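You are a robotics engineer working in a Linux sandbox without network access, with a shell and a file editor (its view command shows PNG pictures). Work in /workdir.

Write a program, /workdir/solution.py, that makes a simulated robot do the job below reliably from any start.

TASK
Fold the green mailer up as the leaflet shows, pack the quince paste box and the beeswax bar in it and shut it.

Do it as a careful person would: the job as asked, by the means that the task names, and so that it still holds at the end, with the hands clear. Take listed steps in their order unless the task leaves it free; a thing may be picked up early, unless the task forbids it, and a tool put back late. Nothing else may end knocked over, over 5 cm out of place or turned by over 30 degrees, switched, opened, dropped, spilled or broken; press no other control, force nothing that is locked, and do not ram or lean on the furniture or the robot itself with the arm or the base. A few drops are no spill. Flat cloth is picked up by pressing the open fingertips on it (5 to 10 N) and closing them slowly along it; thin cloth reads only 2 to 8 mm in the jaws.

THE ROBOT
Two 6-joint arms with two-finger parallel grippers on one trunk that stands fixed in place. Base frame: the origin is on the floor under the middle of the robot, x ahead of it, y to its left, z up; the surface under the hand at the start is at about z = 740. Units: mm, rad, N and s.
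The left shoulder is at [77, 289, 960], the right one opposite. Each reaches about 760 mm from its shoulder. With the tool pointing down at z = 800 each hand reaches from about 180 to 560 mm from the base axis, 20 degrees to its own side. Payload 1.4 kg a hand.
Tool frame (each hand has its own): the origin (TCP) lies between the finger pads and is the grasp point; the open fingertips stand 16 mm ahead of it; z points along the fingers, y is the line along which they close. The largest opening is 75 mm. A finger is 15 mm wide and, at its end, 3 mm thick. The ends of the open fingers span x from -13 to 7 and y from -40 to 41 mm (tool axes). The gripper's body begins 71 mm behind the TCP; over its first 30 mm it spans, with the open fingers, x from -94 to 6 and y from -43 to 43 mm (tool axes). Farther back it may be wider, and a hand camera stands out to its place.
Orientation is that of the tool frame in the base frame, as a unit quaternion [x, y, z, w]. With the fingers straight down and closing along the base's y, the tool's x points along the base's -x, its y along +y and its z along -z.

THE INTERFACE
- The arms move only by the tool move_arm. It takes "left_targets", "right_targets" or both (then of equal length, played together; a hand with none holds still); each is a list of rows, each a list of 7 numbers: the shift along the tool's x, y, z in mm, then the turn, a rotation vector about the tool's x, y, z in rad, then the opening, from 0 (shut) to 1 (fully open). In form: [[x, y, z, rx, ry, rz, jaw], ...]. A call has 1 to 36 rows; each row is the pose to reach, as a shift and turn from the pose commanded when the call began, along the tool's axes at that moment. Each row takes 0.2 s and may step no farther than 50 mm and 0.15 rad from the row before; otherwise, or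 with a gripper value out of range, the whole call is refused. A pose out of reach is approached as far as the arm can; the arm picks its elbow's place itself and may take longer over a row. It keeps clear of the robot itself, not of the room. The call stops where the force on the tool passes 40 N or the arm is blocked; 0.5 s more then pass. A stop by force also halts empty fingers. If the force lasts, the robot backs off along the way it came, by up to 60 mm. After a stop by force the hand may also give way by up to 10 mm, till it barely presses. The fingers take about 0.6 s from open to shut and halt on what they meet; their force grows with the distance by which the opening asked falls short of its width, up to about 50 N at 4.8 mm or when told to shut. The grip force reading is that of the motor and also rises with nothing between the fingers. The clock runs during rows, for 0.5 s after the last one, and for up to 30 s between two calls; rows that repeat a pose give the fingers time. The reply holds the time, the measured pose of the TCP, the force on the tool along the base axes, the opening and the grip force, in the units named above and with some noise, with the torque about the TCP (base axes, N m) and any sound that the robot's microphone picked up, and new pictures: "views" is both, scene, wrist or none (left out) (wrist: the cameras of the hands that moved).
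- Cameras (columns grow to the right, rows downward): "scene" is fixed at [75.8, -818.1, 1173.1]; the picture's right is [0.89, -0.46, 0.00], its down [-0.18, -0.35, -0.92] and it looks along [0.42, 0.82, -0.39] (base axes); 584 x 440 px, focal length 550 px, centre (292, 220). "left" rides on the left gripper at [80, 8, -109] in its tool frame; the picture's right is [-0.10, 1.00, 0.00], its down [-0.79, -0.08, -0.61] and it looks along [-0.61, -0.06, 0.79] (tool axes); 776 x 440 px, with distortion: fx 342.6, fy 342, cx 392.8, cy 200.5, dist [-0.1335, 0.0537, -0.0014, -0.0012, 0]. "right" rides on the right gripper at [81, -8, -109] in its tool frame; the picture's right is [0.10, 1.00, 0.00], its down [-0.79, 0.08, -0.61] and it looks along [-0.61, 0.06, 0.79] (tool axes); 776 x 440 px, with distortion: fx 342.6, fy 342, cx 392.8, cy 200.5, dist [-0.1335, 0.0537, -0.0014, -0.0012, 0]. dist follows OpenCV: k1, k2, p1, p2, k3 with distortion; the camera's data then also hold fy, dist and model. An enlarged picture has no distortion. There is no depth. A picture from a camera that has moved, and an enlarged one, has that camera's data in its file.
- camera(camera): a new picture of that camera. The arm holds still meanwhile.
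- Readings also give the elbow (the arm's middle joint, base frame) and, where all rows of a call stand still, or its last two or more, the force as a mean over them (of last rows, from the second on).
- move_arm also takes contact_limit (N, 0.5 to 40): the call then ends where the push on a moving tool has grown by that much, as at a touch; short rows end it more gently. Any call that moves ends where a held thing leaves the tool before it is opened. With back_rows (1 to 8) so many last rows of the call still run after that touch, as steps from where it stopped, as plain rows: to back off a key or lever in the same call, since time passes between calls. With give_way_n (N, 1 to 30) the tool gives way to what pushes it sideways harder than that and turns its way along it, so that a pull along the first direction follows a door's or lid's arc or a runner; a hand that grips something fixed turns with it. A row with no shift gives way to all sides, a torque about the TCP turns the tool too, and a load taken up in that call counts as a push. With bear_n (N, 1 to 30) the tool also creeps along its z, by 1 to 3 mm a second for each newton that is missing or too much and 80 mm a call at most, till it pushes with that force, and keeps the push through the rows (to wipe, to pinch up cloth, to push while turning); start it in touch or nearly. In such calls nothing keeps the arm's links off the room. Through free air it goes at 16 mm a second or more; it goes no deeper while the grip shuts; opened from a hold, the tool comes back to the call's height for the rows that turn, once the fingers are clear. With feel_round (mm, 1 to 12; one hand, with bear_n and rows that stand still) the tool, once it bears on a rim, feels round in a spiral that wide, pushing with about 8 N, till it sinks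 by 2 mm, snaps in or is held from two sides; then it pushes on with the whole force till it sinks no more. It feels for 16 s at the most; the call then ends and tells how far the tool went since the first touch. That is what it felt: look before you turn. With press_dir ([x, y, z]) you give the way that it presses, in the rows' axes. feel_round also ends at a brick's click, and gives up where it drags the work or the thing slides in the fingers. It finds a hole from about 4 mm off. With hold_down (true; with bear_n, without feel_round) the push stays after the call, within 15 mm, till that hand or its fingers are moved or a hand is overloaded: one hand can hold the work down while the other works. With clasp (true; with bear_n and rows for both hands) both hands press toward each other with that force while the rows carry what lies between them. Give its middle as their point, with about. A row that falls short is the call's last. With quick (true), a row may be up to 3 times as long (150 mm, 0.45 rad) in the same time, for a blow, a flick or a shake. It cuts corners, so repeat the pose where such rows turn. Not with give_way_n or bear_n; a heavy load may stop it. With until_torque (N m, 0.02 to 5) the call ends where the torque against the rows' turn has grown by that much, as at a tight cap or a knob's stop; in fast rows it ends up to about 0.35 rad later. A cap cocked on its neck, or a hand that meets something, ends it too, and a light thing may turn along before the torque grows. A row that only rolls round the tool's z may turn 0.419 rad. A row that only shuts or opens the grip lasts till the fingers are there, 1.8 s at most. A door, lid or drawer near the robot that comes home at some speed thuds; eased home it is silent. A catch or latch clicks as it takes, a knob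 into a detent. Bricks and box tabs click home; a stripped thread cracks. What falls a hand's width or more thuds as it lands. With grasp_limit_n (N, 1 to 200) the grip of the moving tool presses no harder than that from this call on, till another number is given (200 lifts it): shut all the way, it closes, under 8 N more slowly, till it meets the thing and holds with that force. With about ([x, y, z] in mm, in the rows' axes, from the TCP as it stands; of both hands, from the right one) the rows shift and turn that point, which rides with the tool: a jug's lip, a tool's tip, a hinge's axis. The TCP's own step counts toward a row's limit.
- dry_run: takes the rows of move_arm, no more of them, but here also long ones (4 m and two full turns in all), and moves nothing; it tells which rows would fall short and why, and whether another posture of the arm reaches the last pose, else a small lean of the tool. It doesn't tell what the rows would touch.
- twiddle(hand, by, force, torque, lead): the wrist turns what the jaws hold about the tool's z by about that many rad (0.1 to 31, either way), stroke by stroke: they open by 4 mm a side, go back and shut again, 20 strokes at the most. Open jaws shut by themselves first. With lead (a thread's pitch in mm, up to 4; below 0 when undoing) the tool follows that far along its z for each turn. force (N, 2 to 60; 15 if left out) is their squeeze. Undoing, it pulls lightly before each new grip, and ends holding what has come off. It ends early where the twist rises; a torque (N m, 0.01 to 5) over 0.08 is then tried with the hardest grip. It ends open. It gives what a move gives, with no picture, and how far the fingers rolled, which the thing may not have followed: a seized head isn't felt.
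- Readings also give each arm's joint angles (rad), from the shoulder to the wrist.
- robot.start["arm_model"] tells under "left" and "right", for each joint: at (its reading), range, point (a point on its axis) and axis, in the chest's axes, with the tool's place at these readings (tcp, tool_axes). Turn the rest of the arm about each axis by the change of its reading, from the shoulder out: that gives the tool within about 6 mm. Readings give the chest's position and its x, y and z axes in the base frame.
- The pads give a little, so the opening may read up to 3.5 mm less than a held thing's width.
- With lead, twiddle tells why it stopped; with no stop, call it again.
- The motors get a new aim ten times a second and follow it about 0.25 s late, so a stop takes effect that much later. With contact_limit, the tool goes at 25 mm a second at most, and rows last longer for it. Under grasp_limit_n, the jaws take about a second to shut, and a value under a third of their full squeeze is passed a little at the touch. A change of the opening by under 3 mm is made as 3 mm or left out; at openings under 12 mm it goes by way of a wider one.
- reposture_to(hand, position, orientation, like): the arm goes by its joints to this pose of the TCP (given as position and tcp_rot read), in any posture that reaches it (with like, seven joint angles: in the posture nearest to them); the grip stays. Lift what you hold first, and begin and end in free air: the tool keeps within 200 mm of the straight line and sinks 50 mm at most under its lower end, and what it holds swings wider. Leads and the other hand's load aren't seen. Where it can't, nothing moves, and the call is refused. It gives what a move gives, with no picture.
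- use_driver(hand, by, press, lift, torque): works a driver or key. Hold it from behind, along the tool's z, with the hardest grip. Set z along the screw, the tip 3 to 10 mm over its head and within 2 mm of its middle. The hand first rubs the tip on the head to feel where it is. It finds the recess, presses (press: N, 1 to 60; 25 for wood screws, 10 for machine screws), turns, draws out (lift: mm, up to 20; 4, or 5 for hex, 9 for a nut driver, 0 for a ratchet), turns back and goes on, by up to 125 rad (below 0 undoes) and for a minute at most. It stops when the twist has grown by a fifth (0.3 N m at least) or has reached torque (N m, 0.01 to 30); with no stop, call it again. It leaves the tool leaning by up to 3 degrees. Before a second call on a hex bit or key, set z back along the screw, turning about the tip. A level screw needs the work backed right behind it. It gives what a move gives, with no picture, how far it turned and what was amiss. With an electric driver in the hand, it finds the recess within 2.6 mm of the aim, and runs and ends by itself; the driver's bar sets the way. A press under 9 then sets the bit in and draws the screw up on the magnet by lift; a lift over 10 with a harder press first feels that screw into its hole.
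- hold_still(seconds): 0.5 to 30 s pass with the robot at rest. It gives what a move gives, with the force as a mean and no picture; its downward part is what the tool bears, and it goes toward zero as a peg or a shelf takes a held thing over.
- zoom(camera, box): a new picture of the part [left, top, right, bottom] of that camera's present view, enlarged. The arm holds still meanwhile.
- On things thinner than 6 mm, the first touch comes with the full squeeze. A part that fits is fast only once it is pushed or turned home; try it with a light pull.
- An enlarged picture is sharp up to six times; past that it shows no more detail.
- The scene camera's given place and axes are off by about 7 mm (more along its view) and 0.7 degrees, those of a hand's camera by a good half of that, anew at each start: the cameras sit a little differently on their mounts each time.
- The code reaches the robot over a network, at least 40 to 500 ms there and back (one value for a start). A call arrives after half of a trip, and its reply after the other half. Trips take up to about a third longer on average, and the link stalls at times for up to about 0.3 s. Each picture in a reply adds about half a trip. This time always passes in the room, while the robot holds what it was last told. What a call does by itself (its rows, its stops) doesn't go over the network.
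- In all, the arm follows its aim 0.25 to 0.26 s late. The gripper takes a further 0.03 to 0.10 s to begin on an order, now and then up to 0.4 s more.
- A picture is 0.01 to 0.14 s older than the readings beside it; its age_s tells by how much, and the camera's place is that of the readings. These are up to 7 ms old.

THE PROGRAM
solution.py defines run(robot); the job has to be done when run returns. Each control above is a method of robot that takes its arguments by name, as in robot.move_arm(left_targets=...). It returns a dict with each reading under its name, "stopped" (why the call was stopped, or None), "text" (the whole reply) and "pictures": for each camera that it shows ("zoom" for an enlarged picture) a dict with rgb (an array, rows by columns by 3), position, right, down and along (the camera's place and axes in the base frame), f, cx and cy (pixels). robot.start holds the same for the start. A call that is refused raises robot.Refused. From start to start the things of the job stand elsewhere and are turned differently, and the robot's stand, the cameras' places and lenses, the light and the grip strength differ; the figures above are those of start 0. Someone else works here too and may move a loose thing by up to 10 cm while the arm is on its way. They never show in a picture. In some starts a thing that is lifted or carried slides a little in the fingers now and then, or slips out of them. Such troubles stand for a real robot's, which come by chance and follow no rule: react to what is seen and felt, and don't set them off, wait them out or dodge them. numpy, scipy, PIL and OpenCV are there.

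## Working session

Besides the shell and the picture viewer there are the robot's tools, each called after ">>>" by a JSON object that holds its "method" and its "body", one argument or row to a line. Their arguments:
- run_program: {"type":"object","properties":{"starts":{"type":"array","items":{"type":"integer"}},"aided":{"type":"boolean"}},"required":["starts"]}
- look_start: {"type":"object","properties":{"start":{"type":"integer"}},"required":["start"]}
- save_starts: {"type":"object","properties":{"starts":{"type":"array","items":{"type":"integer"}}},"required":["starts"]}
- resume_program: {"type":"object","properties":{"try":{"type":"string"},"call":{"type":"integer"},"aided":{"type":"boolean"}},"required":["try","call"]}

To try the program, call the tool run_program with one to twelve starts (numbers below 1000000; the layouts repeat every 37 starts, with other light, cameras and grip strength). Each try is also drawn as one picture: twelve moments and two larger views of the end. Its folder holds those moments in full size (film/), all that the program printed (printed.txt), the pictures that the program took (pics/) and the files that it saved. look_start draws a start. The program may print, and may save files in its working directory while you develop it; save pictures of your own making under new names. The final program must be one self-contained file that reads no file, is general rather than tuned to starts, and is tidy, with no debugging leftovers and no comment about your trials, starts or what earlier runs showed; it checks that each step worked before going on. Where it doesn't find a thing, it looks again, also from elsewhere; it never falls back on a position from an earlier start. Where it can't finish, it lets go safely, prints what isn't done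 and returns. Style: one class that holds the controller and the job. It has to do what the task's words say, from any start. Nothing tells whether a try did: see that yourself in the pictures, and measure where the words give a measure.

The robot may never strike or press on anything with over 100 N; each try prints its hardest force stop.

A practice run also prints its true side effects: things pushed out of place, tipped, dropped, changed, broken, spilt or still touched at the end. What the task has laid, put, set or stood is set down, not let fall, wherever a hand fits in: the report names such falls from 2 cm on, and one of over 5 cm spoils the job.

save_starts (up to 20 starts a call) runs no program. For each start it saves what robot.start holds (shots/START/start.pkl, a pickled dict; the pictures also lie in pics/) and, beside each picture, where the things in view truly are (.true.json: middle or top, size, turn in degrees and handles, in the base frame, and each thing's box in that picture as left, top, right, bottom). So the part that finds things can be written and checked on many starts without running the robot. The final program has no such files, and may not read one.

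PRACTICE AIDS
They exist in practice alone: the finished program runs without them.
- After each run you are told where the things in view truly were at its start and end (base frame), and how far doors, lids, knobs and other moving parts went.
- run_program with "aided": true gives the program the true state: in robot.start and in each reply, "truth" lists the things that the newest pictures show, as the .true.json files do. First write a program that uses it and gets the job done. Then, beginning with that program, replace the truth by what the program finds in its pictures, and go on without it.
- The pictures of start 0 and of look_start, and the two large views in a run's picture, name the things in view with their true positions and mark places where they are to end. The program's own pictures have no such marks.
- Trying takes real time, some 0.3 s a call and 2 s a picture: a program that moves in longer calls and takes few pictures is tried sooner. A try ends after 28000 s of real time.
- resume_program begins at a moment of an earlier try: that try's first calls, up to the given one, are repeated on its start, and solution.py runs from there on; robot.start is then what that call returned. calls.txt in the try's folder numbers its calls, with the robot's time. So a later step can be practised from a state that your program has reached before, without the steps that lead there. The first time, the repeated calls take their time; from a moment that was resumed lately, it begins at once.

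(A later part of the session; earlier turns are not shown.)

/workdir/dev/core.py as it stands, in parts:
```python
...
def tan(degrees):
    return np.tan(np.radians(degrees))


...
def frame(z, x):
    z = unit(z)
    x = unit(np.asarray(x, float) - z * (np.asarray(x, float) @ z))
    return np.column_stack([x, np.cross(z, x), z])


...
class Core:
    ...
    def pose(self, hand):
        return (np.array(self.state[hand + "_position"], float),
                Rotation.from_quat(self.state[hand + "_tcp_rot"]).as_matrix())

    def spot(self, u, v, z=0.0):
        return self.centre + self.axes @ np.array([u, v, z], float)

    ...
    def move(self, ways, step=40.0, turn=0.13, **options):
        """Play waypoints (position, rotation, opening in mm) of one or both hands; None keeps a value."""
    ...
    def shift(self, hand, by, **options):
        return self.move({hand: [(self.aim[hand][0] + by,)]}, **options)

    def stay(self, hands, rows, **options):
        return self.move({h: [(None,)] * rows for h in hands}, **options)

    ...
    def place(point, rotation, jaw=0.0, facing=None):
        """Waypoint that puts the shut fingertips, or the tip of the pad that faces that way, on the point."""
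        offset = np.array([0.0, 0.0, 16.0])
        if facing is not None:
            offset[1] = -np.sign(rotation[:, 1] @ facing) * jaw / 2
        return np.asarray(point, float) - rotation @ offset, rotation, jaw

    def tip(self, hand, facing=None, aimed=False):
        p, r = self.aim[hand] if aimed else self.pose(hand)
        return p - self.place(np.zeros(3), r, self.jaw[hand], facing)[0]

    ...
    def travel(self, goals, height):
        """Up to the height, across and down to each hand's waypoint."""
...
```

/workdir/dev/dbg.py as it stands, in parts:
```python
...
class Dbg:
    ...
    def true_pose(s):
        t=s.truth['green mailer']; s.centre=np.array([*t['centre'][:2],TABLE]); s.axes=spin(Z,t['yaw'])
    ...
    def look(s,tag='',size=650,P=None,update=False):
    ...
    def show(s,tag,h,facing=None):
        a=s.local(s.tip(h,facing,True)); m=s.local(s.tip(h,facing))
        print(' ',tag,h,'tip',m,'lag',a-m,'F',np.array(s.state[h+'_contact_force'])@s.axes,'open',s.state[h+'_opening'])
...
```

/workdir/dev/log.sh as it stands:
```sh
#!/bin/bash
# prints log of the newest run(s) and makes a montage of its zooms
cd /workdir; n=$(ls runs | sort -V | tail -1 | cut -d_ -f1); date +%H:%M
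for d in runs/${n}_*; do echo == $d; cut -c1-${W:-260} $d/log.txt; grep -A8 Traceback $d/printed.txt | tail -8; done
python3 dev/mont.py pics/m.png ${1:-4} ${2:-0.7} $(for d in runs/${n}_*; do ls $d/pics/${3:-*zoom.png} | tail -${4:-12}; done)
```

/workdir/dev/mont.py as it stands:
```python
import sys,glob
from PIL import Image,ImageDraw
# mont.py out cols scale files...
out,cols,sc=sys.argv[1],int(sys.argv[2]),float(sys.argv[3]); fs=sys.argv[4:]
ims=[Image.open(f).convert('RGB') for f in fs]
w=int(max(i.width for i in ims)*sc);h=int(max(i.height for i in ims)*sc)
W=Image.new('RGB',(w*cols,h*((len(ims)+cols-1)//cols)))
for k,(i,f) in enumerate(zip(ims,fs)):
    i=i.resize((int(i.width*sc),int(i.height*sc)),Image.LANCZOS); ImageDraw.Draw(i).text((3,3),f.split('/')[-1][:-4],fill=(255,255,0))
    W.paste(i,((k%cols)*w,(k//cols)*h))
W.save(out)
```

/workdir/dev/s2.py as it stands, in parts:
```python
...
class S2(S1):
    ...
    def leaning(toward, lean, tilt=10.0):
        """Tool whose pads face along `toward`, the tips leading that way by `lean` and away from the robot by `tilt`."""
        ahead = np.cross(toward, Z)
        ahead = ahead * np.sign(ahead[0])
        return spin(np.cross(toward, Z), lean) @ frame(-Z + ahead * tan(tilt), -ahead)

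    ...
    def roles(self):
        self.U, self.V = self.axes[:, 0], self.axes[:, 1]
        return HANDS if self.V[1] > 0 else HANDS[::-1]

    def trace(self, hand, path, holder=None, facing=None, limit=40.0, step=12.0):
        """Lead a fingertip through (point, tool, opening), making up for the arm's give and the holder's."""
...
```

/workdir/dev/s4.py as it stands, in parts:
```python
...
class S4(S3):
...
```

```bash
cd /workdir; bash dev/log.sh 4 0.7 '*zoom.png' 8 > /tmp/l.txt; sed -n '1,/side rest/p' /tmp/l.txt | grep -v "  at \["; sed -n '/side rest/,$p' /tmp/l.txt
```

```text
18:26
== runs/041_start0
# start t None box [427.0, -5.0, 742.0] -5.0 0 {}
  hold left tip [-29.7  24.9   0.5] lag [ 2.7  0.6 -7. ] F [-5.4 11.  27.2] open 0.0
  nipped right tip [ -29.6 -111.4    1.5] lag [ 1.6 53.4 -5.7] F [  0.1 -16.2   7.3] open 61.4
  up right tip [-30.6 -71.6  39. ] lag [ 2.6 16.6 -8.2] F [ 0.6  1.4 -1.6] open 59.9
# pried t None box [427.0, -6.0, 741.0] -5.0 0 {'fw': 5}
# front rest t None box [427.0, -6.0, 741.0] -5.0 0 {'fw': 5}
  under right tip [ -30.2 -112.8    2.9] lag [ 2.2 17.8 -1.1] F [  1.  -11.6  10. ] open 38.5
# front t None box [428.0, -7.0, 741.0] -5.0 0 {'lfe': -19, 'fw': 144, 'rfe': -19}
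  creased right tip [-28.8 -14.2  27.8] lag [ 9.1 -1.3 -4.6] F [-1.3 -9.7 12.4] open 0.0
# front creased t None box [428.0, -7.0, 741.0] -5.0 0 {'lfe': -47, 'fw': 152, 'rfe': -47}
# front held t None box [430.0, -1.0, 741.0] -4.0 0 {'lfe': -47, 'fw': 152, 'rfe': -47}
  nipped left tip [-28.8 292.1  -0.1] lag [ -0.1 -37.1  -4.8] F [-2.1 10.7  4.7] open 60.7
  up left tip [-27.  231.5 136. ] lag [ -1.9 -18.5  -2.9] F [2.2 5.3 2.5] open 60.1
# pried t None box [431.0, -3.0, 741.0] -5.0 0 {'tf': 8, 'l': 45, 'lfe': -48, 'fw': 153, 'bw': 2, 'rfe': -48, 'low': 1}
# back rest t None box [431.0, -2.0, 741.0] -5.0 0 {'l': 13, 'lfe': -48, 'fw': 153, 'rfe': -48}
  !! 112.4 ['the right forearm leant on something, up to 9 N']
  !! 113.2 ['the right forearm leant on something, up to 10 N']
# back t None box [433.0, -5.0, 741.0] -4.0 0 {'tf': -2, 'l': -19, 'lbe': -5, 'lfe': -50, 'fw': 154, 'bw': 139, 'rfe': -50, 'rbe': -5}
  creased left tip [-27.8   7.9  25.9] lag [10.3 -5.2 -5.4] F [-2.3 14.7 18.8] open 0.0
# back creased t None box [433.0, -8.0, 741.0] -4.0 0 {'tf': -1, 'l': -34, 'lbe': -34, 'lfe': -59, 'fw': 157, 'bw': 150, 'rfe': -59, 'rbe': -34}
# back creased t None box [433.0, -9.0, 741.0] -4.0 0 {'tf': -1, 'l': -39, 'lbe': -48, 'lfe': -64, 'fw': 158, 'bw': 153, 'rfe': -64, 'rbe': -48}
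  !! 135.7 ['the right forearm leant on something, up to 4 N']
# back rest t None box [433.0, -2.0, 741.0] -1.0 0 {'tf': -1, 'l': -5, 'lbe': -25, 'lfe': -55, 'fw': 155, 'bw': 91, 'rfe': -55, 'rbe': -25}
# both t None box [429.0, 0.0, 741.0] -1.0 0 {'tf': -1, 'l': -5, 'lbe': -25, 'lfe': -35, 'fw': 95, 'bw': 90, 'rfe': -35, 'rbe': -25}
  !! 144.8 ['left hand out of reach, approached as far as the arm can: row 12 (row 12: joint 4 at its end (1 is at the shoulder); short by 6.0 mm and 0.017 rad)']
  pinch 2.3
# pinched t None box [434.0, -6.0, 741.0] -6.0 0 {'tf': -1, 'l': -5, 'lbe': -25, 'lfe': -35, 'fw': 89, 'bw': 88, 'rfe': -35, 'rbe': -24}
# turned t None box [431.0, 0.0, 741.0] -90.0 0 {'tf': -1, 'l': -5, 'lbe': -25, 'lfe': -35, 'fw': 87, 'bw': 86, 'rfe': -35, 'rbe': -24}
  hold left tip [-46.1 -15.3   0.3] lag [ 2.6  2.5 -5.9] F [-5.  -6.6 24.1] open 0.0
# ear rest t None box [431.0, -1.0, 741.0] -90.0 0 {'tf': -1, 'l': -5, 'lbe': -25, 'lfe': -35, 'fw': 87, 'bw': 79, 'rfe': -35, 'rbe': 89}
# ear rest t None box [432.0, -1.0, 741.0] -90.0 0 {'tf': -1, 'l': -5, 'lbe': -25, 'lfe': -35, 'fw': 81, 'bw': 79, 'rfe': 86, 'rbe': 89}
  hold right tip [ 45.6 -13.8   5.3] lag [-2.1  1.1 -5.9] F [ 3.2 -6.8 24.7] open 0.0
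# ear rest t None box [432.0, 0.0, 741.0] -90.0 0 {'tf': -1, 'l': -5, 'lbe': 84, 'lfe': -35, 'fw': 81, 'bw': 78, 'rfe': 86, 'rbe': 89}
# ear rest t None box [432.0, 0.0, 741.0] -90.0 0 {'tf': -1, 'l': -5, 'lbe': 84, 'lfe': 90, 'fw': 82, 'bw': 78, 'rfe': 85, 'rbe': 89}
  ear pinched left tip [-97.2  39.2  41.3] lag [ 2.8  0.7 -0.1] F [-1.6 -3.2  0.4] open 2.9
  swung left tip [-96.2  29.   29.9] lag [ 1.8 -9.  -2. ] F [ 0.3 -3.9 11.9] open 3.1
# square rest t None box [433.0, 0.0, 741.0] -90.0 0 {'tf': -1, 'llw': -1, 'l': -5, 'lbe': 84, 'lfe': 90, 'fw': 82, 'bw': 91, 'rfe': 85, 'rbe': 89}
  ear pinched left tip [-95.5 -39.3  42.5] lag [1.2 2.4 0.4] F [ 1.  -1.3  2.7] open 3.2
  swung left tip [-95.9 -32.5  38.8] lag [ 1.6 15.6 -1.7] F [ 0.5 -3.2 10.9] open 3.2
# square rest t None box [433.0, 0.0, 741.0] -90.0 0 {'tf': -1, 'llw': -1, 'l': -5, 'lbe': 84, 'lfe': 90, 'fw': 92, 'bw': 85, 'rfe': 85, 'rbe': 89}
  nipped left tip [-226.3  -11.8    0.1] lag [32.3  1.8 -4.1] F [-13.7   1.    8.1] open 61.4
  up left tip [-170.5  -10.9   79.1] lag [ 2.5  0.9 -3.2] F [-0.3  1.3 -0.8] open 60.3
# pried t None box [433.0, 0.0, 741.0] -90.0 0 {'tf': -1, 'llw': -1, 'l': -5, 'lbe': 84, 'lfe': 90, 'fw': 92, 'bw': 85, 'rfe': 85, 'rbe': 89, 'liw': 20}
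# side rest t None box [433.0, 0.0, 741.0] -90.0 0 {'tf': -1, 'llw': -1, 'l': -5, 'lbe': 84, 'lfe': 90, 'fw': 92, 'bw': 85, 'rfe': 85, 'rbe': 89, 'liw': 20}
# side rest t None box [433.0, 0.0, 741.0] -90.0 0 {'tf': -1, 'llw': -1, 'l': -5, 'lbe': 84, 'lfe': 90, 'fw': 92, 'bw': 85, 'rfe': 85, 'rbe': 89, 'liw': 20}
  under left tip [-213.4   -9.7    3. ] lag [ 3.4 -0.3 -0.4] F [-3.6  2.5  1.7] open 0.0
    at [-202, -10, 31] err [0, 0, 2] lag [2, -1, 0] F [-3, 4, -1] holder [44, -14, 6] [3, -4, 24]
    at [-186, -11, 60] err [0, -1, -2] lag [3, 0, 2] F [-2, 2, -3] holder [44, -14, 6] [3, -4, 25]
    at [-159, -11, 90] err [0, -1, 1] lag [3, 1, 0] F [-2, 3, -2] holder [44, -14, 6] [3, -4, 25]
    at [-125, -10, 105] err [0, 0, 0] lag [3, 2, 0] F [0, 3, 0] holder [44, -14, 6] [3, -4, 24]
    at [-97, -10, 107] err [1, 0, -1] lag [2, 2, 1] F [-2, 2, -1] holder [44, -14, 6] [2, -4, 23]
# side up t None box [433.0, 1.0, 741.0] -90.0 0 {'tf': -1, 'llw': -1, 'l': -5, 'lbe': 87, 'lfe': 90, 'fw': 92, 'bw': 84, 'rfe': 85, 'low': 76, 'lwt': 9, 'rbe': 89, 'liw': 35}
    at [-81, -8, 113] err [3, 2, 5] lag [0, 0, -4] F [-1, -1, 2] holder [44, -14, 6] [3, -4, 24]
    at [-66, -9, 98] err [0, 1, 0] lag [-1, -1, -5] F [-2, 1, 3] holder [44, -14, 6] [3, -4, 24]
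# roll t None box [433.0, 1.0, 741.0] -90.0 0 {'tf': -1, 'llw': -1, 'l': -5, 'lbe': 90, 'lfe': 90, 'fw': 92, 'bw': 84, 'rfe': 85, 'low': 90, 'lwt': 12, 'rbe': 89, 'liw': 42}
    at [-56, -10, 82] err [-1, 0, 0] lag [0, -1, -5] F [-2, -1, 3] holder [44, -14, 6] [3, -5, 24]
    at [-51, -10, 66] err [2, 0, 0] lag [-2, -1, -6] F [-2, -3, 3] holder [44, -14, 6] [3, -4, 24]
# roll t None box [433.0, 1.0, 741.0] -90.0 0 {'tf': -1, 'llw': -1, 'l': -5, 'lbe': 90, 'lfe': 90, 'fw': 92, 'bw': 84, 'rfe': 85, 'low': 90, 'lwt': 24, 'rbe': 89, 'liw': 76}
    at [-58, -9, 48] err [0, 0, 0] lag [-2, -1, -6] F [-1, -3, 2] holder [44, -14, 6] [3, -3, 24]
    at [-70, -9, 32] err [0, 1, -2] lag [-2, -2, -5] F [-2, -2, 2] holder [44, -14, 6] [3, -5, 24]
# roll t None box [433.0, 1.0, 741.0] -90.0 0 {'tf': -1, 'llw': -1, 'l': -5, 'lbe': 90, 'lfe': 90, 'fw': 91, 'bw': 84, 'rfe': 85, 'low': 90, 'lwt': 19, 'rbe': 89, 'liw': 131}
  !! 297.8 ['stopped in row 1 (left hand): the held thing left the tool; the commanded pose is now the measured one']
    at [-82, -9, 28] err [0, 1, 0] lag [0, 0, 0] F [1, 2, 2] holder [44, -14, 6] [3, -3, 24]
# roll t None box [433.0, 1.0, 741.0] -90.0 0 {'tf': -1, 'llw': -1, 'l': -5, 'lbe': 90, 'lfe': 90, 'fw': 91, 'bw': 84, 'rfe': 85, 'low': 90, 'lwt': 39, 'rbe': 89, 'liw': 128}
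  pinched left tip [-95.1  -7.9  27.8] lag [-0.9 -2.1  1.2] F [ 0.6  1.  -2.1] open 8.3
# pinched t None box [434.0, 1.0, 741.0] -90.0 0 {'tf': -1, 'llw': -1, 'l': -5, 'lbe': 90, 'lfe': 90, 'fw': 91, 'bw': 85, 'rfe': 85, 'low': 90, 'lwt': 56, 'rbe': 89, 'liw': 124}
# let go t None box [434.0, 1.0, 741.0] -90.0 0 {'tf': -1, 'llw': -1, 'l': -5, 'lbe': 84, 'lfe': 89, 'fw': 91, 'bw': 85, 'rfe': 85, 'low': 51, 'lwt': 25, 'rbe': 89, 'liw': 71}
```

```bash
cd /workdir
tail -22 runs/041_start0/calls.txt | tr '\n' ';'
cat > solution.py <<'E'
import sys
sys.path.insert(0,'/workdir/dev')
from dbg import *
from s4 import *
class J(Dbg,S4): pass
def run(robot):
    j=J(robot); j.look('start',update=True); j.roles(); w='left'; j.jaw[w]=0
    for n in (15,25,30):
        j.stay([w],8,bear_n=n,press=-Z); j.show('down',w); j.look('down',300,P=j.spot(-80,0,40))
    j.move({w:[(None,None,0)]},grasp_limit_n=12)
    for n in (20,30):
        j.stay([w],8,bear_n=n,press=-Z); j.show('down',w); j.look('down',300,P=j.spot(-80,0,40))
    j.move({w:[(j.pose(w)[0],None,30)]*2}); j.look('open',300,P=j.spot(-80,0,40))
E
```

```text
202 285.4 s move_arm;203 286.5 s move_arm;204 287.6 s move_arm;205 288.7 s move_arm;206 289.7 s move_arm;207 289.8 s zoom;208 290.8 s move_arm;209 291.8 s move_arm;210 291.9 s zoom;211 293.0 s move_arm;212 294.0 s move_arm;213 294.1 s zoom;214 295.7 s move_arm;215 296.7 s move_arm;216 296.8 s zoom;217 297.8 s move_arm;218 297.9 s zoom;219 299.4 s move_arm;220 299.5 s zoom;221 300.5 s move_arm;222 301.9 s move_arm;223 302.0 s zoom;
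```

>>> {"method": "resume_program", "body": {
  "try": "041_start0",
  "call": 220,
  "aided": true
}}

```text
start 0: the program ran to its end; ended at 314 s after 15 calls; force stops 0; side effects: farm box is still touched; farm box left inner is still touched; picture: runs/042_start0/film.png
truly, at the start (base frame, mm): green mailer middle [433.0, -103.0, 741.0], turned -14.0 degrees; quince paste box middle [486.0, 309.0, 749.0], turned 53.0 degrees; green mailer inside top [434.0, -99.0, 743.0], turned -14.0 degrees; beeswax bar middle [346.0, -350.0, 749.0], turned -18.0 degrees; green mailer left lid wing middle [371.0, 101.0, 741.0], turned to 0.0 degrees (shut 90.0, open 0.0); green mailer left back ear middle [338.0, 14.0, 741.0], turned to 0.0 degrees (shut 90.0, open 0.0); green mailer left front ear middle [293.0, -161.0, 741.0], turned to -0.0 degrees (shut 90.0, open 0.0); green mailer left outer wall middle [306.0, -71.0, 741.0], turned to -0.0 degrees (shut 90.0, open 0.0); green mailer lid middle [478.0, 73.0, 741.0], turned to -0.0 degrees (shut 90.0, open 0.0); green mailer left wall top middle [272.0, -62.0, 741.0], turned to 0.0 degrees (shut 90.0, open 0.0); green mailer left inner wall middle [237.0, -53.0, 741.0], turned to 0.0 degrees (shut 90.0, open 0.0); green mailer back wall middle [456.0, -14.0, 741.0], turned to -0.0 degrees (shut 90.0, open 0.0); green mailer front wall middle [411.0, -192.0, 741.0], turned to 0.0 degrees (shut 90.0, open 0.0); green mailer tuck flap middle [499.0, 156.0, 741.0], turned to -0.0 degrees (shut 90.0, open 0.0); green mailer right lid wing middle [586.0, 45.0, 741.0], turned to 0.0 degrees (shut 90.0, open 0.0); green mailer right front ear middle [528.0, -221.0, 741.0], turned to -0.0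 degrees (shut 90.0, open 0.0)
truly, at the end (base frame, mm): green mailer middle [434.0, 1.0, 741.0], turned -90.0 degrees; quince paste box middle [488.0, 462.0, 749.0], turned 0.0 degrees; green mailer inside top [438.0, 1.0, 743.0], turned -90.0 degrees; beeswax bar middle [491.0, -454.0, 749.0], turned 1.0 degrees; green mailer left outer wall middle [434.0, 99.0, 774.0], turned to 90.4 degrees (shut 90.0, open 0.0); green mailer left inner wall middle [434.0, 93.0, 778.0], turned to 118.7 degrees (shut 90.0, open 0.0); green mailer right front ear middle [402.0, -96.0, 772.0], turned to 85.4 degrees (shut 90.0, open 0.0); green mailer left back ear middle [470.0, 96.0, 775.0], turned to 90.0 degrees (shut 90.0, open 0.0); green mailer left wall top middle [434.0, 96.0, 808.0], turned to 60.7 degrees (shut 90.0, open 0.0); green mailer right back ear middle [469.0, -95.0, 775.0], turned to 89.2 degrees (shut 90.0, open 0.0); green mailer front wall middle [376.0, 1.0, 774.0], turned to 91.3 degrees (shut 90.0, open 0.0); green mailer right outer wall middle [434.0, -130.0, 742.0], turned to 0.3 degrees (shut 90.0, open 0.0); green mailer back wall middle [496.0, 1.0, 774.0], turned to 84.7 degrees (shut 90.0, open 0.0); green mailer right wall top middle [434.0, -166.0, 742.0], turned to 0.0 degrees (shut 90.0, open 0.0); green mailer left lid wing middle [512.0, 112.0, 863.0], turned to -1.0 degrees (shut 90.0, open 0.0); green mailer lid middle [511.0, 1.0, 862.0], turned to -7.0 degrees (shut 90.0, open 0.0)
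truly, parts that move: green mailer left lid wing turns from 90 (shut) to 0 (open) degrees: 0 at the start, -1 to 0.4 on the way, -1 at the end; green mailer left back ear turns from 90 (shut) to 0 (open) degrees: 0 at the start, -48.1 to 150 on the way, 90 at the end; green mailer left front ear turns from 90 (shut) to 0 (open) degrees: -0 at the start, -63.7 to 160.3 on the way, 90 at the end; green mailer left outer wall turns from 90 (shut) to 0 (open) degrees: -0 at the start, -0 to 90.5 on the way, 90.4 at the end; green mailer lid turns from 90 (shut) to 0 (open) degrees: -0 at the start, -38.6 to 60.7 on the way, -7 at the end; green mailer left wall top turns from 90 (shut) to 0 (open) degrees: 0 at the start, -0.5 to 60.9 on the way, 60.7 at the end; green mailer left inner wall turns from 90 (shut) to 0 (open) degrees: 0 at the start, -0.1 to 131.3 on the way, 118.7 at the end; green mailer back wall turns from 90 (shut) to 0 (open) degrees: -0 at the start, -0.1 to 153.1 on the way, 84.7 at the end
```

```bash
cd /workdir; bash dev/log.sh 4 0.7 '*zoom.png' 8
```

```text
18:33
== runs/042_start0
# start t None box [434.0, 1.0, 741.0] -90.0 0 {'liw': 123, 'low': 90, 'lfe': 90, 'lwt': 56, 'rfe': 85, 'lbe': 90, 'rbe': 89, 'fw': 91, 'bw': 85, 'llw': -1, 'l': -7}
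  down left tip [-94.4  -9.8  25.4] lag [ 0.4  0.8 -3.7] F [-2.5 -3.5 15.7] open 8.3
# down t None box [434.0, 1.0, 741.0] -90.0 0 {'liw': 121, 'low': 90, 'lfe': 90, 'lwt': 58, 'rfe': 85, 'lbe': 90, 'rbe': 89, 'fw': 91, 'bw': 85, 'llw': -1, 'l': -7}
  down left tip [-94.8  -9.9  24.1] lag [ 0.8  1.  -6.2] F [-1.4 -4.6 25.5] open 8.3
# down t None box [434.0, 1.0, 741.0] -90.0 0 {'liw': 121, 'low': 90, 'lfe': 90, 'lwt': 59, 'rfe': 85, 'lbe': 90, 'rbe': 89, 'fw': 91, 'bw': 85, 'llw': -1, 'l': -7}
  down left tip [-95.4 -11.2  20.7] lag [ 1.4  2.3 -7.4] F [-3.  -4.4 28.2] open 8.3
# down t None box [434.0, 1.0, 741.0] -90.0 0 {'liw': 120, 'low': 90, 'lfe': 90, 'lwt': 59, 'rfe': 85, 'lbe': 90, 'rbe': 89, 'fw': 91, 'bw': 85, 'llw': -1, 'l': -7}
  down left tip [-94.1  -6.7   7.2] lag [ 0.1 -2.2 -5. ] F [-2.4 -3.  15.6] open 9.0
# down t None box [434.0, 1.0, 741.0] -90.0 0 {'liw': 119, 'low': 90, 'lfe': 90, 'lwt': 61, 'rfe': 85, 'lbe': 90, 'rbe': 89, 'fw': 91, 'bw': 85, 'llw': -1, 'l': -7}
  down left tip [-95.1  -7.   -3. ] lag [ 1.1 -2.  -7.5] F [-4.2 -4.1 29.1] open 9.2
# down t None box [434.0, 1.0, 741.0] -90.0 0 {'liw': 119, 'low': 90, 'lfe': 90, 'lwt': 61, 'rfe': 85, 'lbe': 90, 'rbe': 89, 'fw': 91, 'bw': 85, 'llw': -1, 'l': -7}
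# open t None box [434.0, 1.0, 741.0] -90.0 0 {'liw': 119, 'low': 90, 'lfe': 90, 'lwt': 61, 'rfe': 85, 'lbe': 90, 'rbe': 89, 'fw': 91, 'bw': 85, 'llw': -1, 'l': -7}
```

```bash
cd /workdir; cat > solution.py <<'E'
import sys
sys.path.insert(0,'/workdir/dev')
from dbg import *
from s4 import *
class J(Dbg,S4):
    def peek(j,h,P,px):
        c=j.robot.camera(camera=h)['pictures'][h]
        d=P-c['position']; z=d@c['along']; u=c['cx']+c['f']*(d@c['right'])/z; v=c['cy']+c['f']*(d@c['down'])/z
        print(u,v,z)
        j.robot.zoom(camera=h,box=[int(u-px/2),int(v-px*.3),int(u+px/2),int(v+px*.3)])
def run(robot):
    j=J(robot); j.look('start',update=True); j.roles()
    j.move({'left':[(None,None,45)]*3},grasp_limit_n=200); j.look('open',300,P=j.spot(-80,0,40))
    j.move({'right':[(j.aim['right'][0]+Z*100,)]})
    j.move({'right':[j.place(j.spot(110,60,70),frame(-Z-X*tan(8),-X),75)]})
    j.peek('right',j.spot(91,-30,3),130)
    j.move({'right':[j.place(j.spot(230,50,30),frame(-Z,-X),75)]})
    j.peek('right',j.spot(232,-30,3),130)
    j.peek('right',j.spot(167,-50,3),130)
    j.move({'right':[j.place(j.spot(230,50,130),frame(-Z,-X),75),j.place(j.spot(60,0,90),j.leaning(-j.U,30,15),75)]})
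    j.peek('right',j.spot(-91,-30,5),110)
E
```

```text
(no output)
```

>>> {"method": "resume_program", "body": {
  "try": "042_start0",
  "call": 235,
  "aided": true
}}

```text
start 0: the program crashed; ended at 319 s after 8 calls; force stops 0; side effects: farm box is still touched; farm box left inner is still touched; farm box back is still touched; farm box lid is still touched; picture: runs/043_start0/film.png
truly, at the start (base frame, mm): green mailer middle [433.0, -103.0, 741.0], turned -14.0 degrees; quince paste box middle [486.0, 309.0, 749.0], turned 53.0 degrees; green mailer inside top [434.0, -99.0, 743.0], turned -14.0 degrees; beeswax bar middle [346.0, -350.0, 749.0], turned -18.0 degrees; green mailer left lid wing middle [371.0, 101.0, 741.0], turned to 0.0 degrees (shut 90.0, open 0.0); green mailer left back ear middle [338.0, 14.0, 741.0], turned to 0.0 degrees (shut 90.0, open 0.0); green mailer left front ear middle [293.0, -161.0, 741.0], turned to -0.0 degrees (shut 90.0, open 0.0); green mailer left outer wall middle [306.0, -71.0, 741.0], turned to -0.0 degrees (shut 90.0, open 0.0); green mailer lid middle [478.0, 73.0, 741.0], turned to -0.0 degrees (shut 90.0, open 0.0); green mailer left wall top middle [272.0, -62.0, 741.0], turned to 0.0 degrees (shut 90.0, open 0.0); green mailer left inner wall middle [237.0, -53.0, 741.0], turned to 0.0 degrees (shut 90.0, open 0.0); green mailer back wall middle [456.0, -14.0, 741.0], turned to -0.0 degrees (shut 90.0, open 0.0); green mailer front wall middle [411.0, -192.0, 741.0], turned to 0.0 degrees (shut 90.0, open 0.0); green mailer tuck flap middle [499.0, 156.0, 741.0], turned to -0.0 degrees (shut 90.0, open 0.0); green mailer right lid wing middle [586.0, 45.0, 741.0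], turned to 0.0 degrees (shut 90.0, open 0.0); green mailer right front ear middle [528.0, -221.0, 741.0], turned to -0.0 degrees (shut 90.0, open 0.0)
truly, at the end (base frame, mm): green mailer middle [438.0, -1.0, 741.0], turned -88.0 degrees; quince paste box middle [488.0, 462.0, 749.0], turned 0.0 degrees; green mailer inside top [442.0, -1.0, 743.0], turned -88.0 degrees; beeswax bar middle [491.0, -454.0, 749.0], turned 1.0 degrees; green mailer left outer wall middle [435.0, 97.0, 774.0], turned to 90.4 degrees (shut 90.0, open 0.0); green mailer left inner wall middle [435.0, 91.0, 778.0], turned to 119.1 degrees (shut 90.0, open 0.0); green mailer left front ear middle [403.0, 93.0, 772.0], turned to 90.0 degrees (shut 90.0, open 0.0); green mailer right back ear middle [479.0, -95.0, 776.0], turned to 89.2 degrees (shut 90.0, open 0.0); green mailer left wall top middle [435.0, 94.0, 808.0], turned to 60.2 degrees (shut 90.0, open 0.0); green mailer left back ear middle [472.0, 95.0, 776.0], turned to 90.0 degrees (shut 90.0, open 0.0); green mailer right lid wing middle [560.0, -108.0, 836.0], turned to -1.1 degrees (shut 90.0, open 0.0); green mailer right outer wall middle [443.0, -132.0, 742.0], turned to 0.3 degrees (shut 90.0, open 0.0); green mailer right front ear middle [409.0, -99.0, 772.0], turned to 85.3 degrees (shut 90.0, open 0.0); green mailer right wall top middle [444.0, -168.0, 742.0], turned to 0.0 degrees (shut 90.0, open 0.0); green mailer back wall middle [502.0, 1.0, 774.0], turned to 81.7 degrees (shut 90.0, open 0.0); green mailer front wall middle [380.0, -3.0, 774.0], turned to 91.3 degrees (shut 90.0, open 0.0)
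truly, parts that move: green mailer left lid wing turns from 90 (shut) to 0 (open) degrees: 0 at the start, -1 to 0 on the way, -1 at the end; green mailer left back ear turns from 90 (shut) to 0 (open) degrees: 0 at the start, 0 to 90 on the way, 90 at the end; green mailer left front ear turns from 90 (shut) to 0 (open) degrees: -0 at the start, -0 to 90 on the way, 90 at the end; green mailer left outer wall turns from 90 (shut) to 0 (open) degrees: -0 at the start, -0 to 90.5 on the way, 90.4 at the end; green mailer lid turns from 90 (shut) to 0 (open) degrees: -0 at the start, -50.6 to -0 on the way, -50.6 at the end; green mailer left wall top turns from 90 (shut) to 0 (open) degrees: 0 at the start, 0 to 60.9 on the way, 60.2 at the end; green mailer left inner wall turns from 90 (shut) to 0 (open) degrees: 0 at the start, 0 to 123.7 on the way, 119.1 at the end; green mailer back wall turns from 90 (shut) to 0 (open) degrees: -0 at the start, -0 to 84.7 on the way, 81.7 at the end
Traceback (most recent call last):
  File "solution.py", line 16, in run
    j.peek('right',j.spot(91,-30,3),130)
    ~~~~~~^^^^^^^^^^^^^^^^^^^^^^^^^^^^^^
  File "solution.py", line 10, in peek
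    j.robot.zoom(camera=h,box=[int(u-px/2),int(v-px*.3),int(u+px/2),int(v+px*.3)])
    ~~~~~~~~~~~~^^^^^^^^^^^^^^^^^^^^^^^^^^^^^^^^^^^^^^^^^^^^^^^^^^^^^^^^^^^^^^^^^^
Refused: -179 is not a number from 0 to 440
```

```bash
cd /workdir; bash dev/log.sh 2 1.0 '*zoom.png' 4
```

```text
18:35
== runs/043_start0
# start t None box [434.0, 1.0, 741.0] -90.0 0 {'low': 90, 'liw': 119, 'lfe': 90, 'rfe': 85, 'lbe': 90, 'lwt': 61, 'rbe': 89, 'fw': 91, 'bw': 85, 'llw': -1, 'l': -7}
# open t None box [434.0, 1.0, 741.0] -90.0 0 {'low': 90, 'liw': 119, 'lfe': 90, 'rfe': 85, 'lbe': 90, 'lwt': 60, 'rbe': 89, 'fw': 91, 'bw': 85, 'llw': -1, 'l': -7}
  !! 318.6 ['right hand out of reach, approached as far as the arm can: row 4 (row 4: joint 4 at its end (1 is at the shoulder); short by 10.0 mm and 0.052 rad)']
428.48979176769285 -140.79363220272114 135.13417
  File "<frozen runpy>", line 203, in _run_module_as_main
  File "<frozen runpy>", line 88, in _run_code
  File "solution.py", line 16, in run
    j.peek('right',j.spot(91,-30,3),130)
    ~~~~~~^^^^^^^^^^^^^^^^^^^^^^^^^^^^^^
  File "solution.py", line 10, in peek
```

View /workdir/pics/m.png

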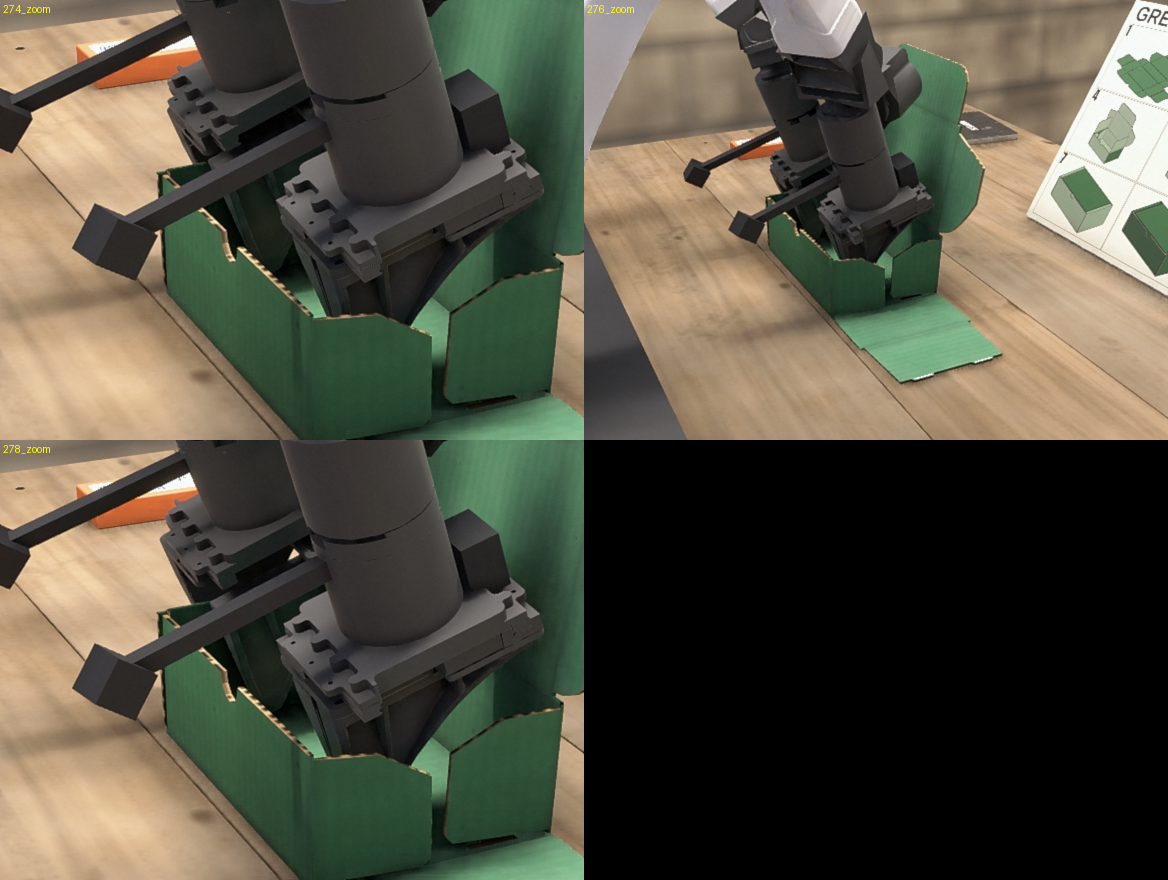

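```bash
cd /workdir; cat > solution.py <<'E'
import sys
sys.path.insert(0,'/workdir/dev')
from dbg import *
from s4 import *
class J(Dbg,S4):
    def peek(j,h,P,px):
        c=j.robot.camera(camera=h)['pictures'][h]
        d=P-c['position']; z=d@c['along']; u=c['cx']+c['f']*(d@c['right'])/z; v=c['cy']+c['f']*(d@c['down'])/z
        print(u,v,z); v=np.clip(v,px*.3+1,438-px*.3)
        j.robot.zoom(camera=h,box=[int(u-px/2),int(v-px*.3),int(u+px/2),int(v+px*.3)])
def run(robot):
    j=J(robot); j.true_pose(); j.roles(); h='right'
    for P,px in ((j.spot(91,-30,3),150),(j.spot(91,30,3),150),(j.spot(-91,30,3),150)):
        j.travel({h:j.place(P+(35,0,14),frame(-Z,-X),75)},800); j.peek(h,P,px)
    P=j.spot(232,-30,3)
    j.travel({h:j.place(P+(-70,0,14),frame(-Z+X*.4,-X),75)},800); j.peek(h,P,90)
E
```

```text
(no output)
```

>>> {"method": "run_program", "body": {
  "starts": [0],
  "aided": true
}}

```text
start 0: the program ran to its end; ended at 9 s after 12 calls; force stops 0; side effects: none; picture: runs/044_start0/film.png
truly, at the start (base frame, mm): green mailer middle [433.0, -103.0, 741.0], turned -14.0 degrees; quince paste box middle [486.0, 309.0, 749.0], turned 53.0 degrees; green mailer inside top [434.0, -99.0, 743.0], turned -14.0 degrees; beeswax bar middle [346.0, -350.0, 749.0], turned -18.0 degrees; green mailer left lid wing middle [371.0, 101.0, 741.0], turned to 0.0 degrees (shut 90.0, open 0.0); green mailer left back ear middle [338.0, 14.0, 741.0], turned to 0.0 degrees (shut 90.0, open 0.0); green mailer left front ear middle [293.0, -161.0, 741.0], turned to -0.0 degrees (shut 90.0, open 0.0); green mailer left outer wall middle [306.0, -71.0, 741.0], turned to -0.0 degrees (shut 90.0, open 0.0); green mailer lid middle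 [478.0, 73.0, 741.0], turned to -0.0 degrees (shut 90.0, open 0.0); green mailer left wall top middle [272.0, -62.0, 741.0], turned to 0.0 degrees (shut 90.0, open 0.0); green mailer left inner wall middle [237.0, -53.0, 741.0], turned to 0.0 degrees (shut 90.0, open 0.0); green mailer back wall middle [456.0, -14.0, 741.0], turned to -0.0 degrees (shut 90.0, open 0.0); green mailer front wall middle [411.0, -192.0, 741.0], turned to 0.0 degrees (shut 90.0, open 0.0); green mailer tuck flap middle [499.0, 156.0, 741.0], turned to -0.0 degrees (shut 90.0, open 0.0); green mailer right lid wing middle [586.0, 45.0, 741.0], turned to 0.0 degrees (shut 90.0, open 0.0); green mailer right front ear middle [528.0, -221.0, 741.0], turned to -0.0 degrees (shut 90.0, open 0.0)
truly, at the end (base frame, mm): green mailer middle [433.0, -103.0, 741.0], turned -14.0 degrees; quince paste box middle [486.0, 309.0, 749.0], turned 53.0 degrees; green mailer inside top [434.0, -99.0, 743.0], turned -14.0 degrees; beeswax bar middle [346.0, -350.0, 749.0], turned -18.0 degrees; green mailer right front ear middle [528.0, -221.0, 741.0], turned to -0.0 degrees (shut 90.0, open 0.0); green mailer right wall top middle [595.0, -145.0, 741.0], turned to 0.0 degrees (shut 90.0, open 0.0); green mailer right outer wall middle [560.0, -136.0, 741.0], turned to -0.0 degrees (shut 90.0, open 0.0); green mailer right inner wall middle [629.0, -153.0, 741.0], turned to 0.0 degrees (shut 90.0, open 0.0); green mailer right back ear middle [573.0, -46.0, 741.0], turned to 0.0 degrees (shut 90.0, open 0.0); green mailer front wall middle [411.0, -192.0, 741.0], turned to 0.0 degrees (shut 90.0, open 0.0); green mailer left lid wing middle [371.0, 101.0, 741.0], turned to 0.0 degrees (shut 90.0,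 open 0.0); green mailer back wall middle [456.0, -14.0, 741.0], turned to -0.0 degrees (shut 90.0, open 0.0); green mailer left back ear middle [338.0, 14.0, 741.0], turned to 0.0 degrees (shut 90.0, open 0.0); leaflet middle [798.0, -169.0, 873.0], turned -90.0 degrees; green mailer right lid wing middle [586.0, 45.0, 741.0], turned to 0.0 degrees (shut 90.0, open 0.0); green mailer lid middle [478.0, 73.0, 741.0], turned to -0.0 degrees (shut 90.0, open 0.0)
truly, parts that move: green mailer left lid wing turns from 90 (shut) to 0 (open) degrees: 0 at the start, 0 to 0 on the way, 0 at the end; green mailer left back ear turns from 90 (shut) to 0 (open) degrees: 0 at the start, 0 to 0 on the way, 0 at the end; green mailer left front ear turns from 90 (shut) to 0 (open) degrees: -0 at the start, -0 to -0 on the way, -0 at the end; green mailer left outer wall turns from 90 (shut) to 0 (open) degrees: -0 at the start, -0 to -0 on the way, -0 at the end; green mailer lid turns from 90 (shut) to 0 (open) degrees: -0 at the start, -0 to -0 on the way, -0 at the end; green mailer left wall top turns from 90 (shut) to 0 (open) degrees: 0 at the start, 0 to 0 on the way, 0 at the end; green mailer left inner wall turns from 90 (shut) to 0 (open) degrees: 0 at the start, 0 to 0 on the way, 0 at the end; green mailer back wall turns from 90 (shut) to 0 (open) degrees: -0 at the start, -0 to -0 on the way, -0 at the end
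```

```bash
cd /workdir; bash dev/log.sh 2 1.0 '*zoom.png' 4
```

```text
18:36
== runs/044_start0
  !! 2.3 ['right hand out of reach, approached as far as the arm can: row 8 (row 8: joint 4 at its end (1 is at the shoulder); short by 35.0 mm and 0.0 rad)']
389.96819795951933 63.549685038608516 177.65483411509754
  !! 3.7 ['right hand out of reach, approached as far as the arm can: row 2 (row 2: joint 4 at its end (1 is at the shoulder); short by 32.0 mm and 0.035 rad)']
490.3286403097447 98.84167544500357 190.5915577988802
403.73190465337024 122.24450982072236 163.34649920980263
396.7187577493375 227.9150628435891 214.36041653718058
```

View /workdir/pics/m.png

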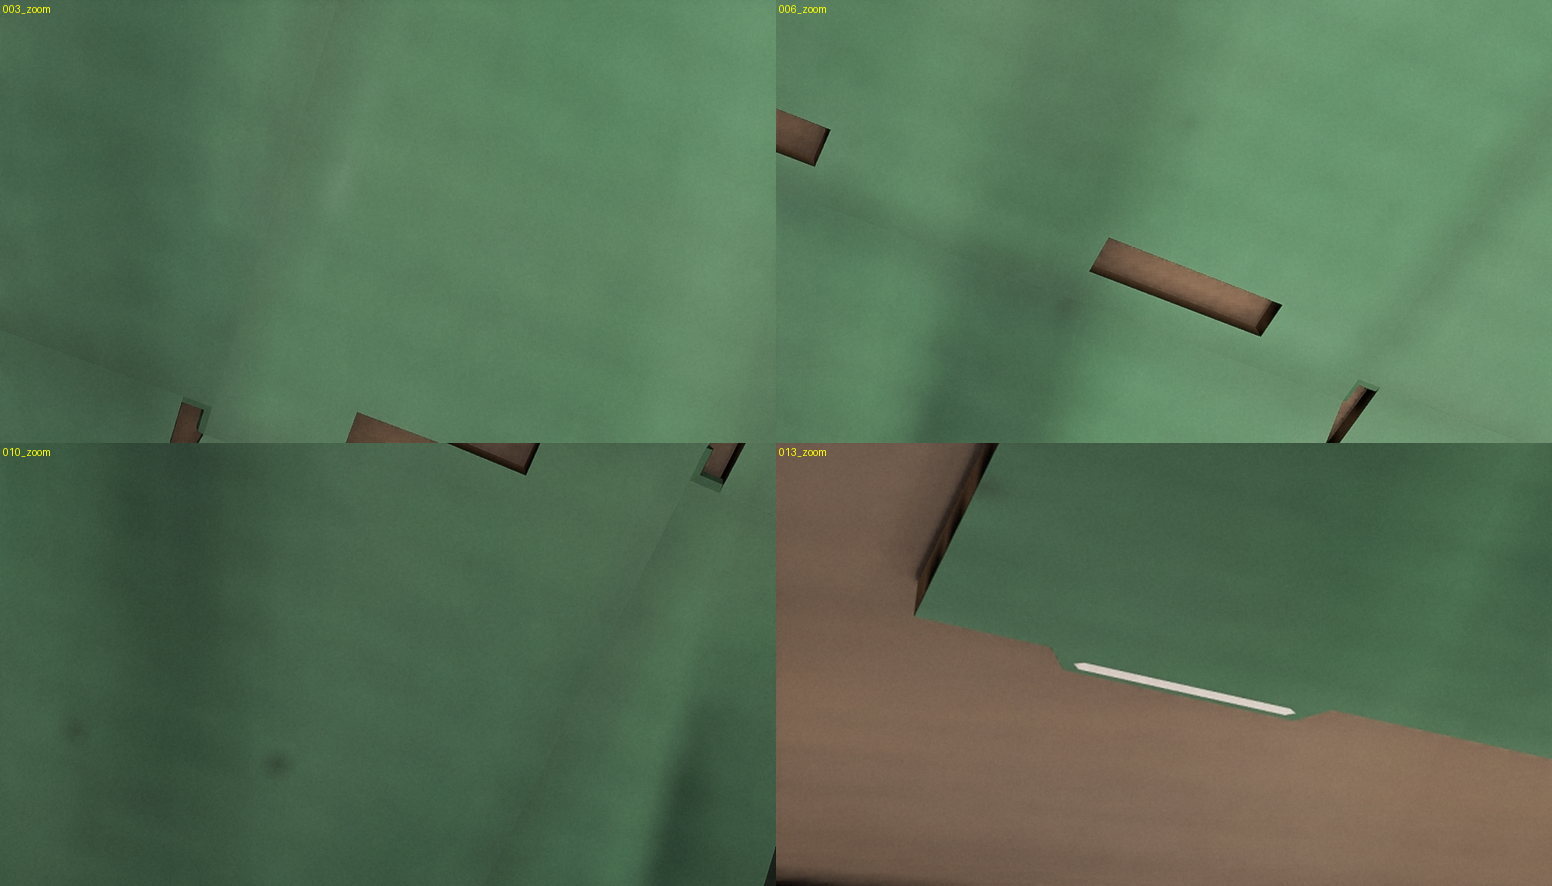

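```bash
cd /workdir; python3 - <<'E'
import json,numpy as np
np.set_printoptions(precision=2,suppress=True)
t=json.load(open('shots/0/pics/000_scene.true.json'))['things']
for x in t:
    if any(k in x['name'] for k in('inner','wall top','outer','inside','mailer')) : print({k:v for k,v in x.items() if k not in('box',)})
def rect(n,pts,z=743):
    c=json.load(open(f'runs/044_start0/pics/{n}_zoom.json'))
    o=[]
    for u,v in pts:
        d=np.array(c['along'])+np.array(c['right'])*(u-c['cx'])/c['f']+np.array(c['down'])*(v-c['cy'])/c['f']
        p=np.array(c['position']); o.append((p+d*(z-p[2])/d[2])[:2])
    return np.array(o)
P=rect('006',[(1108-776,238),(1282-776,306),(1260-776,336),(1089-776,271),(830-776,129),(814-776,166),(1360-776,380),(1379-776,388),(1000-776,296),(1300-776,386)])
e=(P[1]-P[0]); e/=np.linalg.norm(e); n=np.array([e[1],-e[0]]); print(np.c_[(P-P[0])@e,(P-P[0])@n])
P=rect('013',[(914-776,615-443),(1048-776,646-443),(1062-776,669-443),(1298-776,720-443),(1331-776,711-443),(1550-776,759-443),(1074-776,664-443),(1295-776,713-443)])
e=(P[5]-P[0]); e/=np.linalg.norm(e); n=np.array([e[1],-e[0]]); print(np.c_[(P-P[0])@e,(P-P[0])@n])
E
```

```text
{'name': 'green mailer', 'centre': [433.0, -103.0, 741.0], 'size': [196.0, 118.0, 3.0], 'yaw': -14.0, 'tilt': 0, 'foot_top_z': [740.0, 743.0]}
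{'name': 'green mailer inside', 'top': [434.0, -99.0, 743.0], 'size': [152.0, 91.0], 'yaw': -14.0}
{'name': 'green mailer left lid wing', 'centre': [371.0, 101.0, 741.0], 'handles': [[350.0, 118.0, 741.0]], 'moves': 'turns', 'axis': [0.25, 0.97, 0.0], 'pivot': [393.0, 92.0, 741.0], 'now': 0.0, 'shut_open': [90.0, 0.0]}
{'name': 'green mailer left back ear', 'centre': [338.0, 14.0, 741.0], 'handles': [[317.0, 15.0, 741.0]], 'moves': 'turns', 'axis': [0.25, 0.97, 0.0], 'pivot': [364.0, 10.0, 741.0], 'now': 0.0, 'shut_open': [90.0, 0.0]}
{'name': 'green mailer left front ear', 'centre': [293.0, -161.0, 741.0], 'handles': [[274.0, -152.0, 741.0]], 'moves': 'turns', 'axis': [0.25, 0.97, 0.0], 'pivot': [318.0, -169.0, 741.0], 'now': -0.0, 'shut_open': [90.0, 0.0]}
{'name': 'green mailer left outer wall', 'centre': [306.0, -71.0, 741.0], 'moves': 'turns', 'axis': [0.25, 0.97, 0.0], 'pivot': [338.0, -79.0, 741.0], 'now': -0.0, 'shut_open': [90.0, 0.0]}
{'name': 'green mailer lid', 'centre': [478.0, 73.0, 741.0], 'moves': 'turns', 'axis': [0.97, -0.25, 0.0], 'pivot': [464.0, 17.0, 741.0], 'now': -0.0, 'shut_open': [90.0, 0.0]}
{'name': 'green mailer left wall top', 'centre': [272.0, -62.0, 741.0], 'moves': 'turns', 'axis': [0.25, 0.97, 0.0], 'pivot': [275.0, -63.0, 741.0], 'now': 0.0, 'shut_open': [90.0, 0.0]}
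{'name': 'green mailer left inner wall', 'centre': [237.0, -53.0, 741.0], 'handles': [[214.0, -47.0, 741.0]], 'moves': 'turns', 'axis': [0.25, 0.97, 0.0], 'pivot': [268.0, -61.0, 741.0], 'now': 0.0, 'shut_open': [90.0, 0.0]}
{'name': 'green mailer back wall', 'centre': [456.0, -14.0, 741.0], 'moves': 'turns', 'axis': [0.97, -0.25, 0.0], 'pivot': [448.0, -46.0, 741.0], 'now': -0.0, 'shut_open': [90.0, 0.0]}
{'name': 'green mailer front wall', 'centre': [411.0, -192.0, 741.0], 'moves': 'turns', 'axis': [-0.97, 0.25, 0.0], 'pivot': [419.0, -160.0, 741.0], 'now': 0.0, 'shut_open': [90.0, 0.0]}
{'name': 'green mailer tuck flap', 'centre': [499.0, 156.0, 741.0], 'handles': [[505.0, 176.0, 741.0]], 'moves': 'turns', 'axis': [0.97, -0.25, 0.0], 'pivot': [492.0, 128.0, 741.0], 'now': -0.0, 'shut_open': [90.0, 0.0]}
{'name': 'green mailer right lid wing', 'centre': [586.0, 45.0, 741.0], 'handles': [[612.0, 51.0, 741.0]], 'moves': 'turns', 'axis': [-0.25, -0.97, 0.0], 'pivot': [562.0, 49.0, 741.0], 'now': 0.0, 'shut_open': [90.0, 0.0]}
{'name': 'green mailer right front ear', 'centre': [528.0, -221.0, 741.0], 'handles': [[549.0, -222.0, 741.0]], 'moves': 'turns', 'axis': [-0.25, -0.97, 0.0], 'pivot': [502.0, -216.0, 741.0], 'now': -0.0, 'shut_open': [90.0, 0.0]}
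[[  0.     0.  ]
 [ 25.46  -0.  ]
 [ 25.31   4.56]
 [  0.07   4.62]
 [-37.44  -0.04]
 [-37.38   4.67]
 [ 41.4    5.25]
 [ 44.51   5.35]
 [ -8.67  11.59]
 [ 34.54   8.83]]
[[ 0.    0.  ]
 [10.82  0.1 ]
 [13.23  3.26]
 [33.31  2.96]
 [34.89  0.26]
 [54.54  0.  ]
 [13.73  2.03]
 [32.54  1.91]]
```

```bash
cd /workdir
cat > solution.py <<'E'
import sys
sys.path.insert(0,'/workdir/dev')
from dbg import *
from s4 import *
class J(Dbg,S4): pass
def run(robot):
    j=J(robot); j.look('start',update=True); j.roles(); w='left'; h='right'; s=-1; j.jaw[w]=62; j.anchor=j.tip(h)
    inward=-s*j.U; P=j.spot(-80,0,50)
    j.aim[w]=(j.aim[w][0]-Z*5,j.aim[w][1])
    def go(pts,limit=16): j.trace(w,[(j.spot(s*u,-10,z),j.leaning(inward,lean,tilt),jaw) for u,z,lean,jaw,tilt in pts],h,facing=-inward,limit=limit,step=15)
    go([(62,68,42,62,12),(72,68,62,48,6)]); j.look('lean',400,P)
    j.shift(w,inward*10)
    for n in (12,22,30):
        j.stay([w],6,bear_n=n,press=-Z); j.show('iron',w,-inward); j.look('iron',400,P)
    j.shift(w,Z*5); j.show('eased',w,-inward); j.look('eased',400,P)
    go([(66,52,42,50,12),(66,42,22,40,18)]); j.look('roll',400,P)
    go([(74,34,9,28,18),(83,29,4,17,18)]); j.look('roll',400,P)
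    j.move({w:[j.place(j.spot(96*s,-10,29),j.leaning(inward,0,18),0)]*4},grasp_limit_n=25); j.show('pinched',w); j.look('pinched',400,P)
    j.move({w:[(j.pose(w)[0],None,40)]*3},grasp_limit_n=200); j.look('open',400,P)
E
```

```text
(no output)
```

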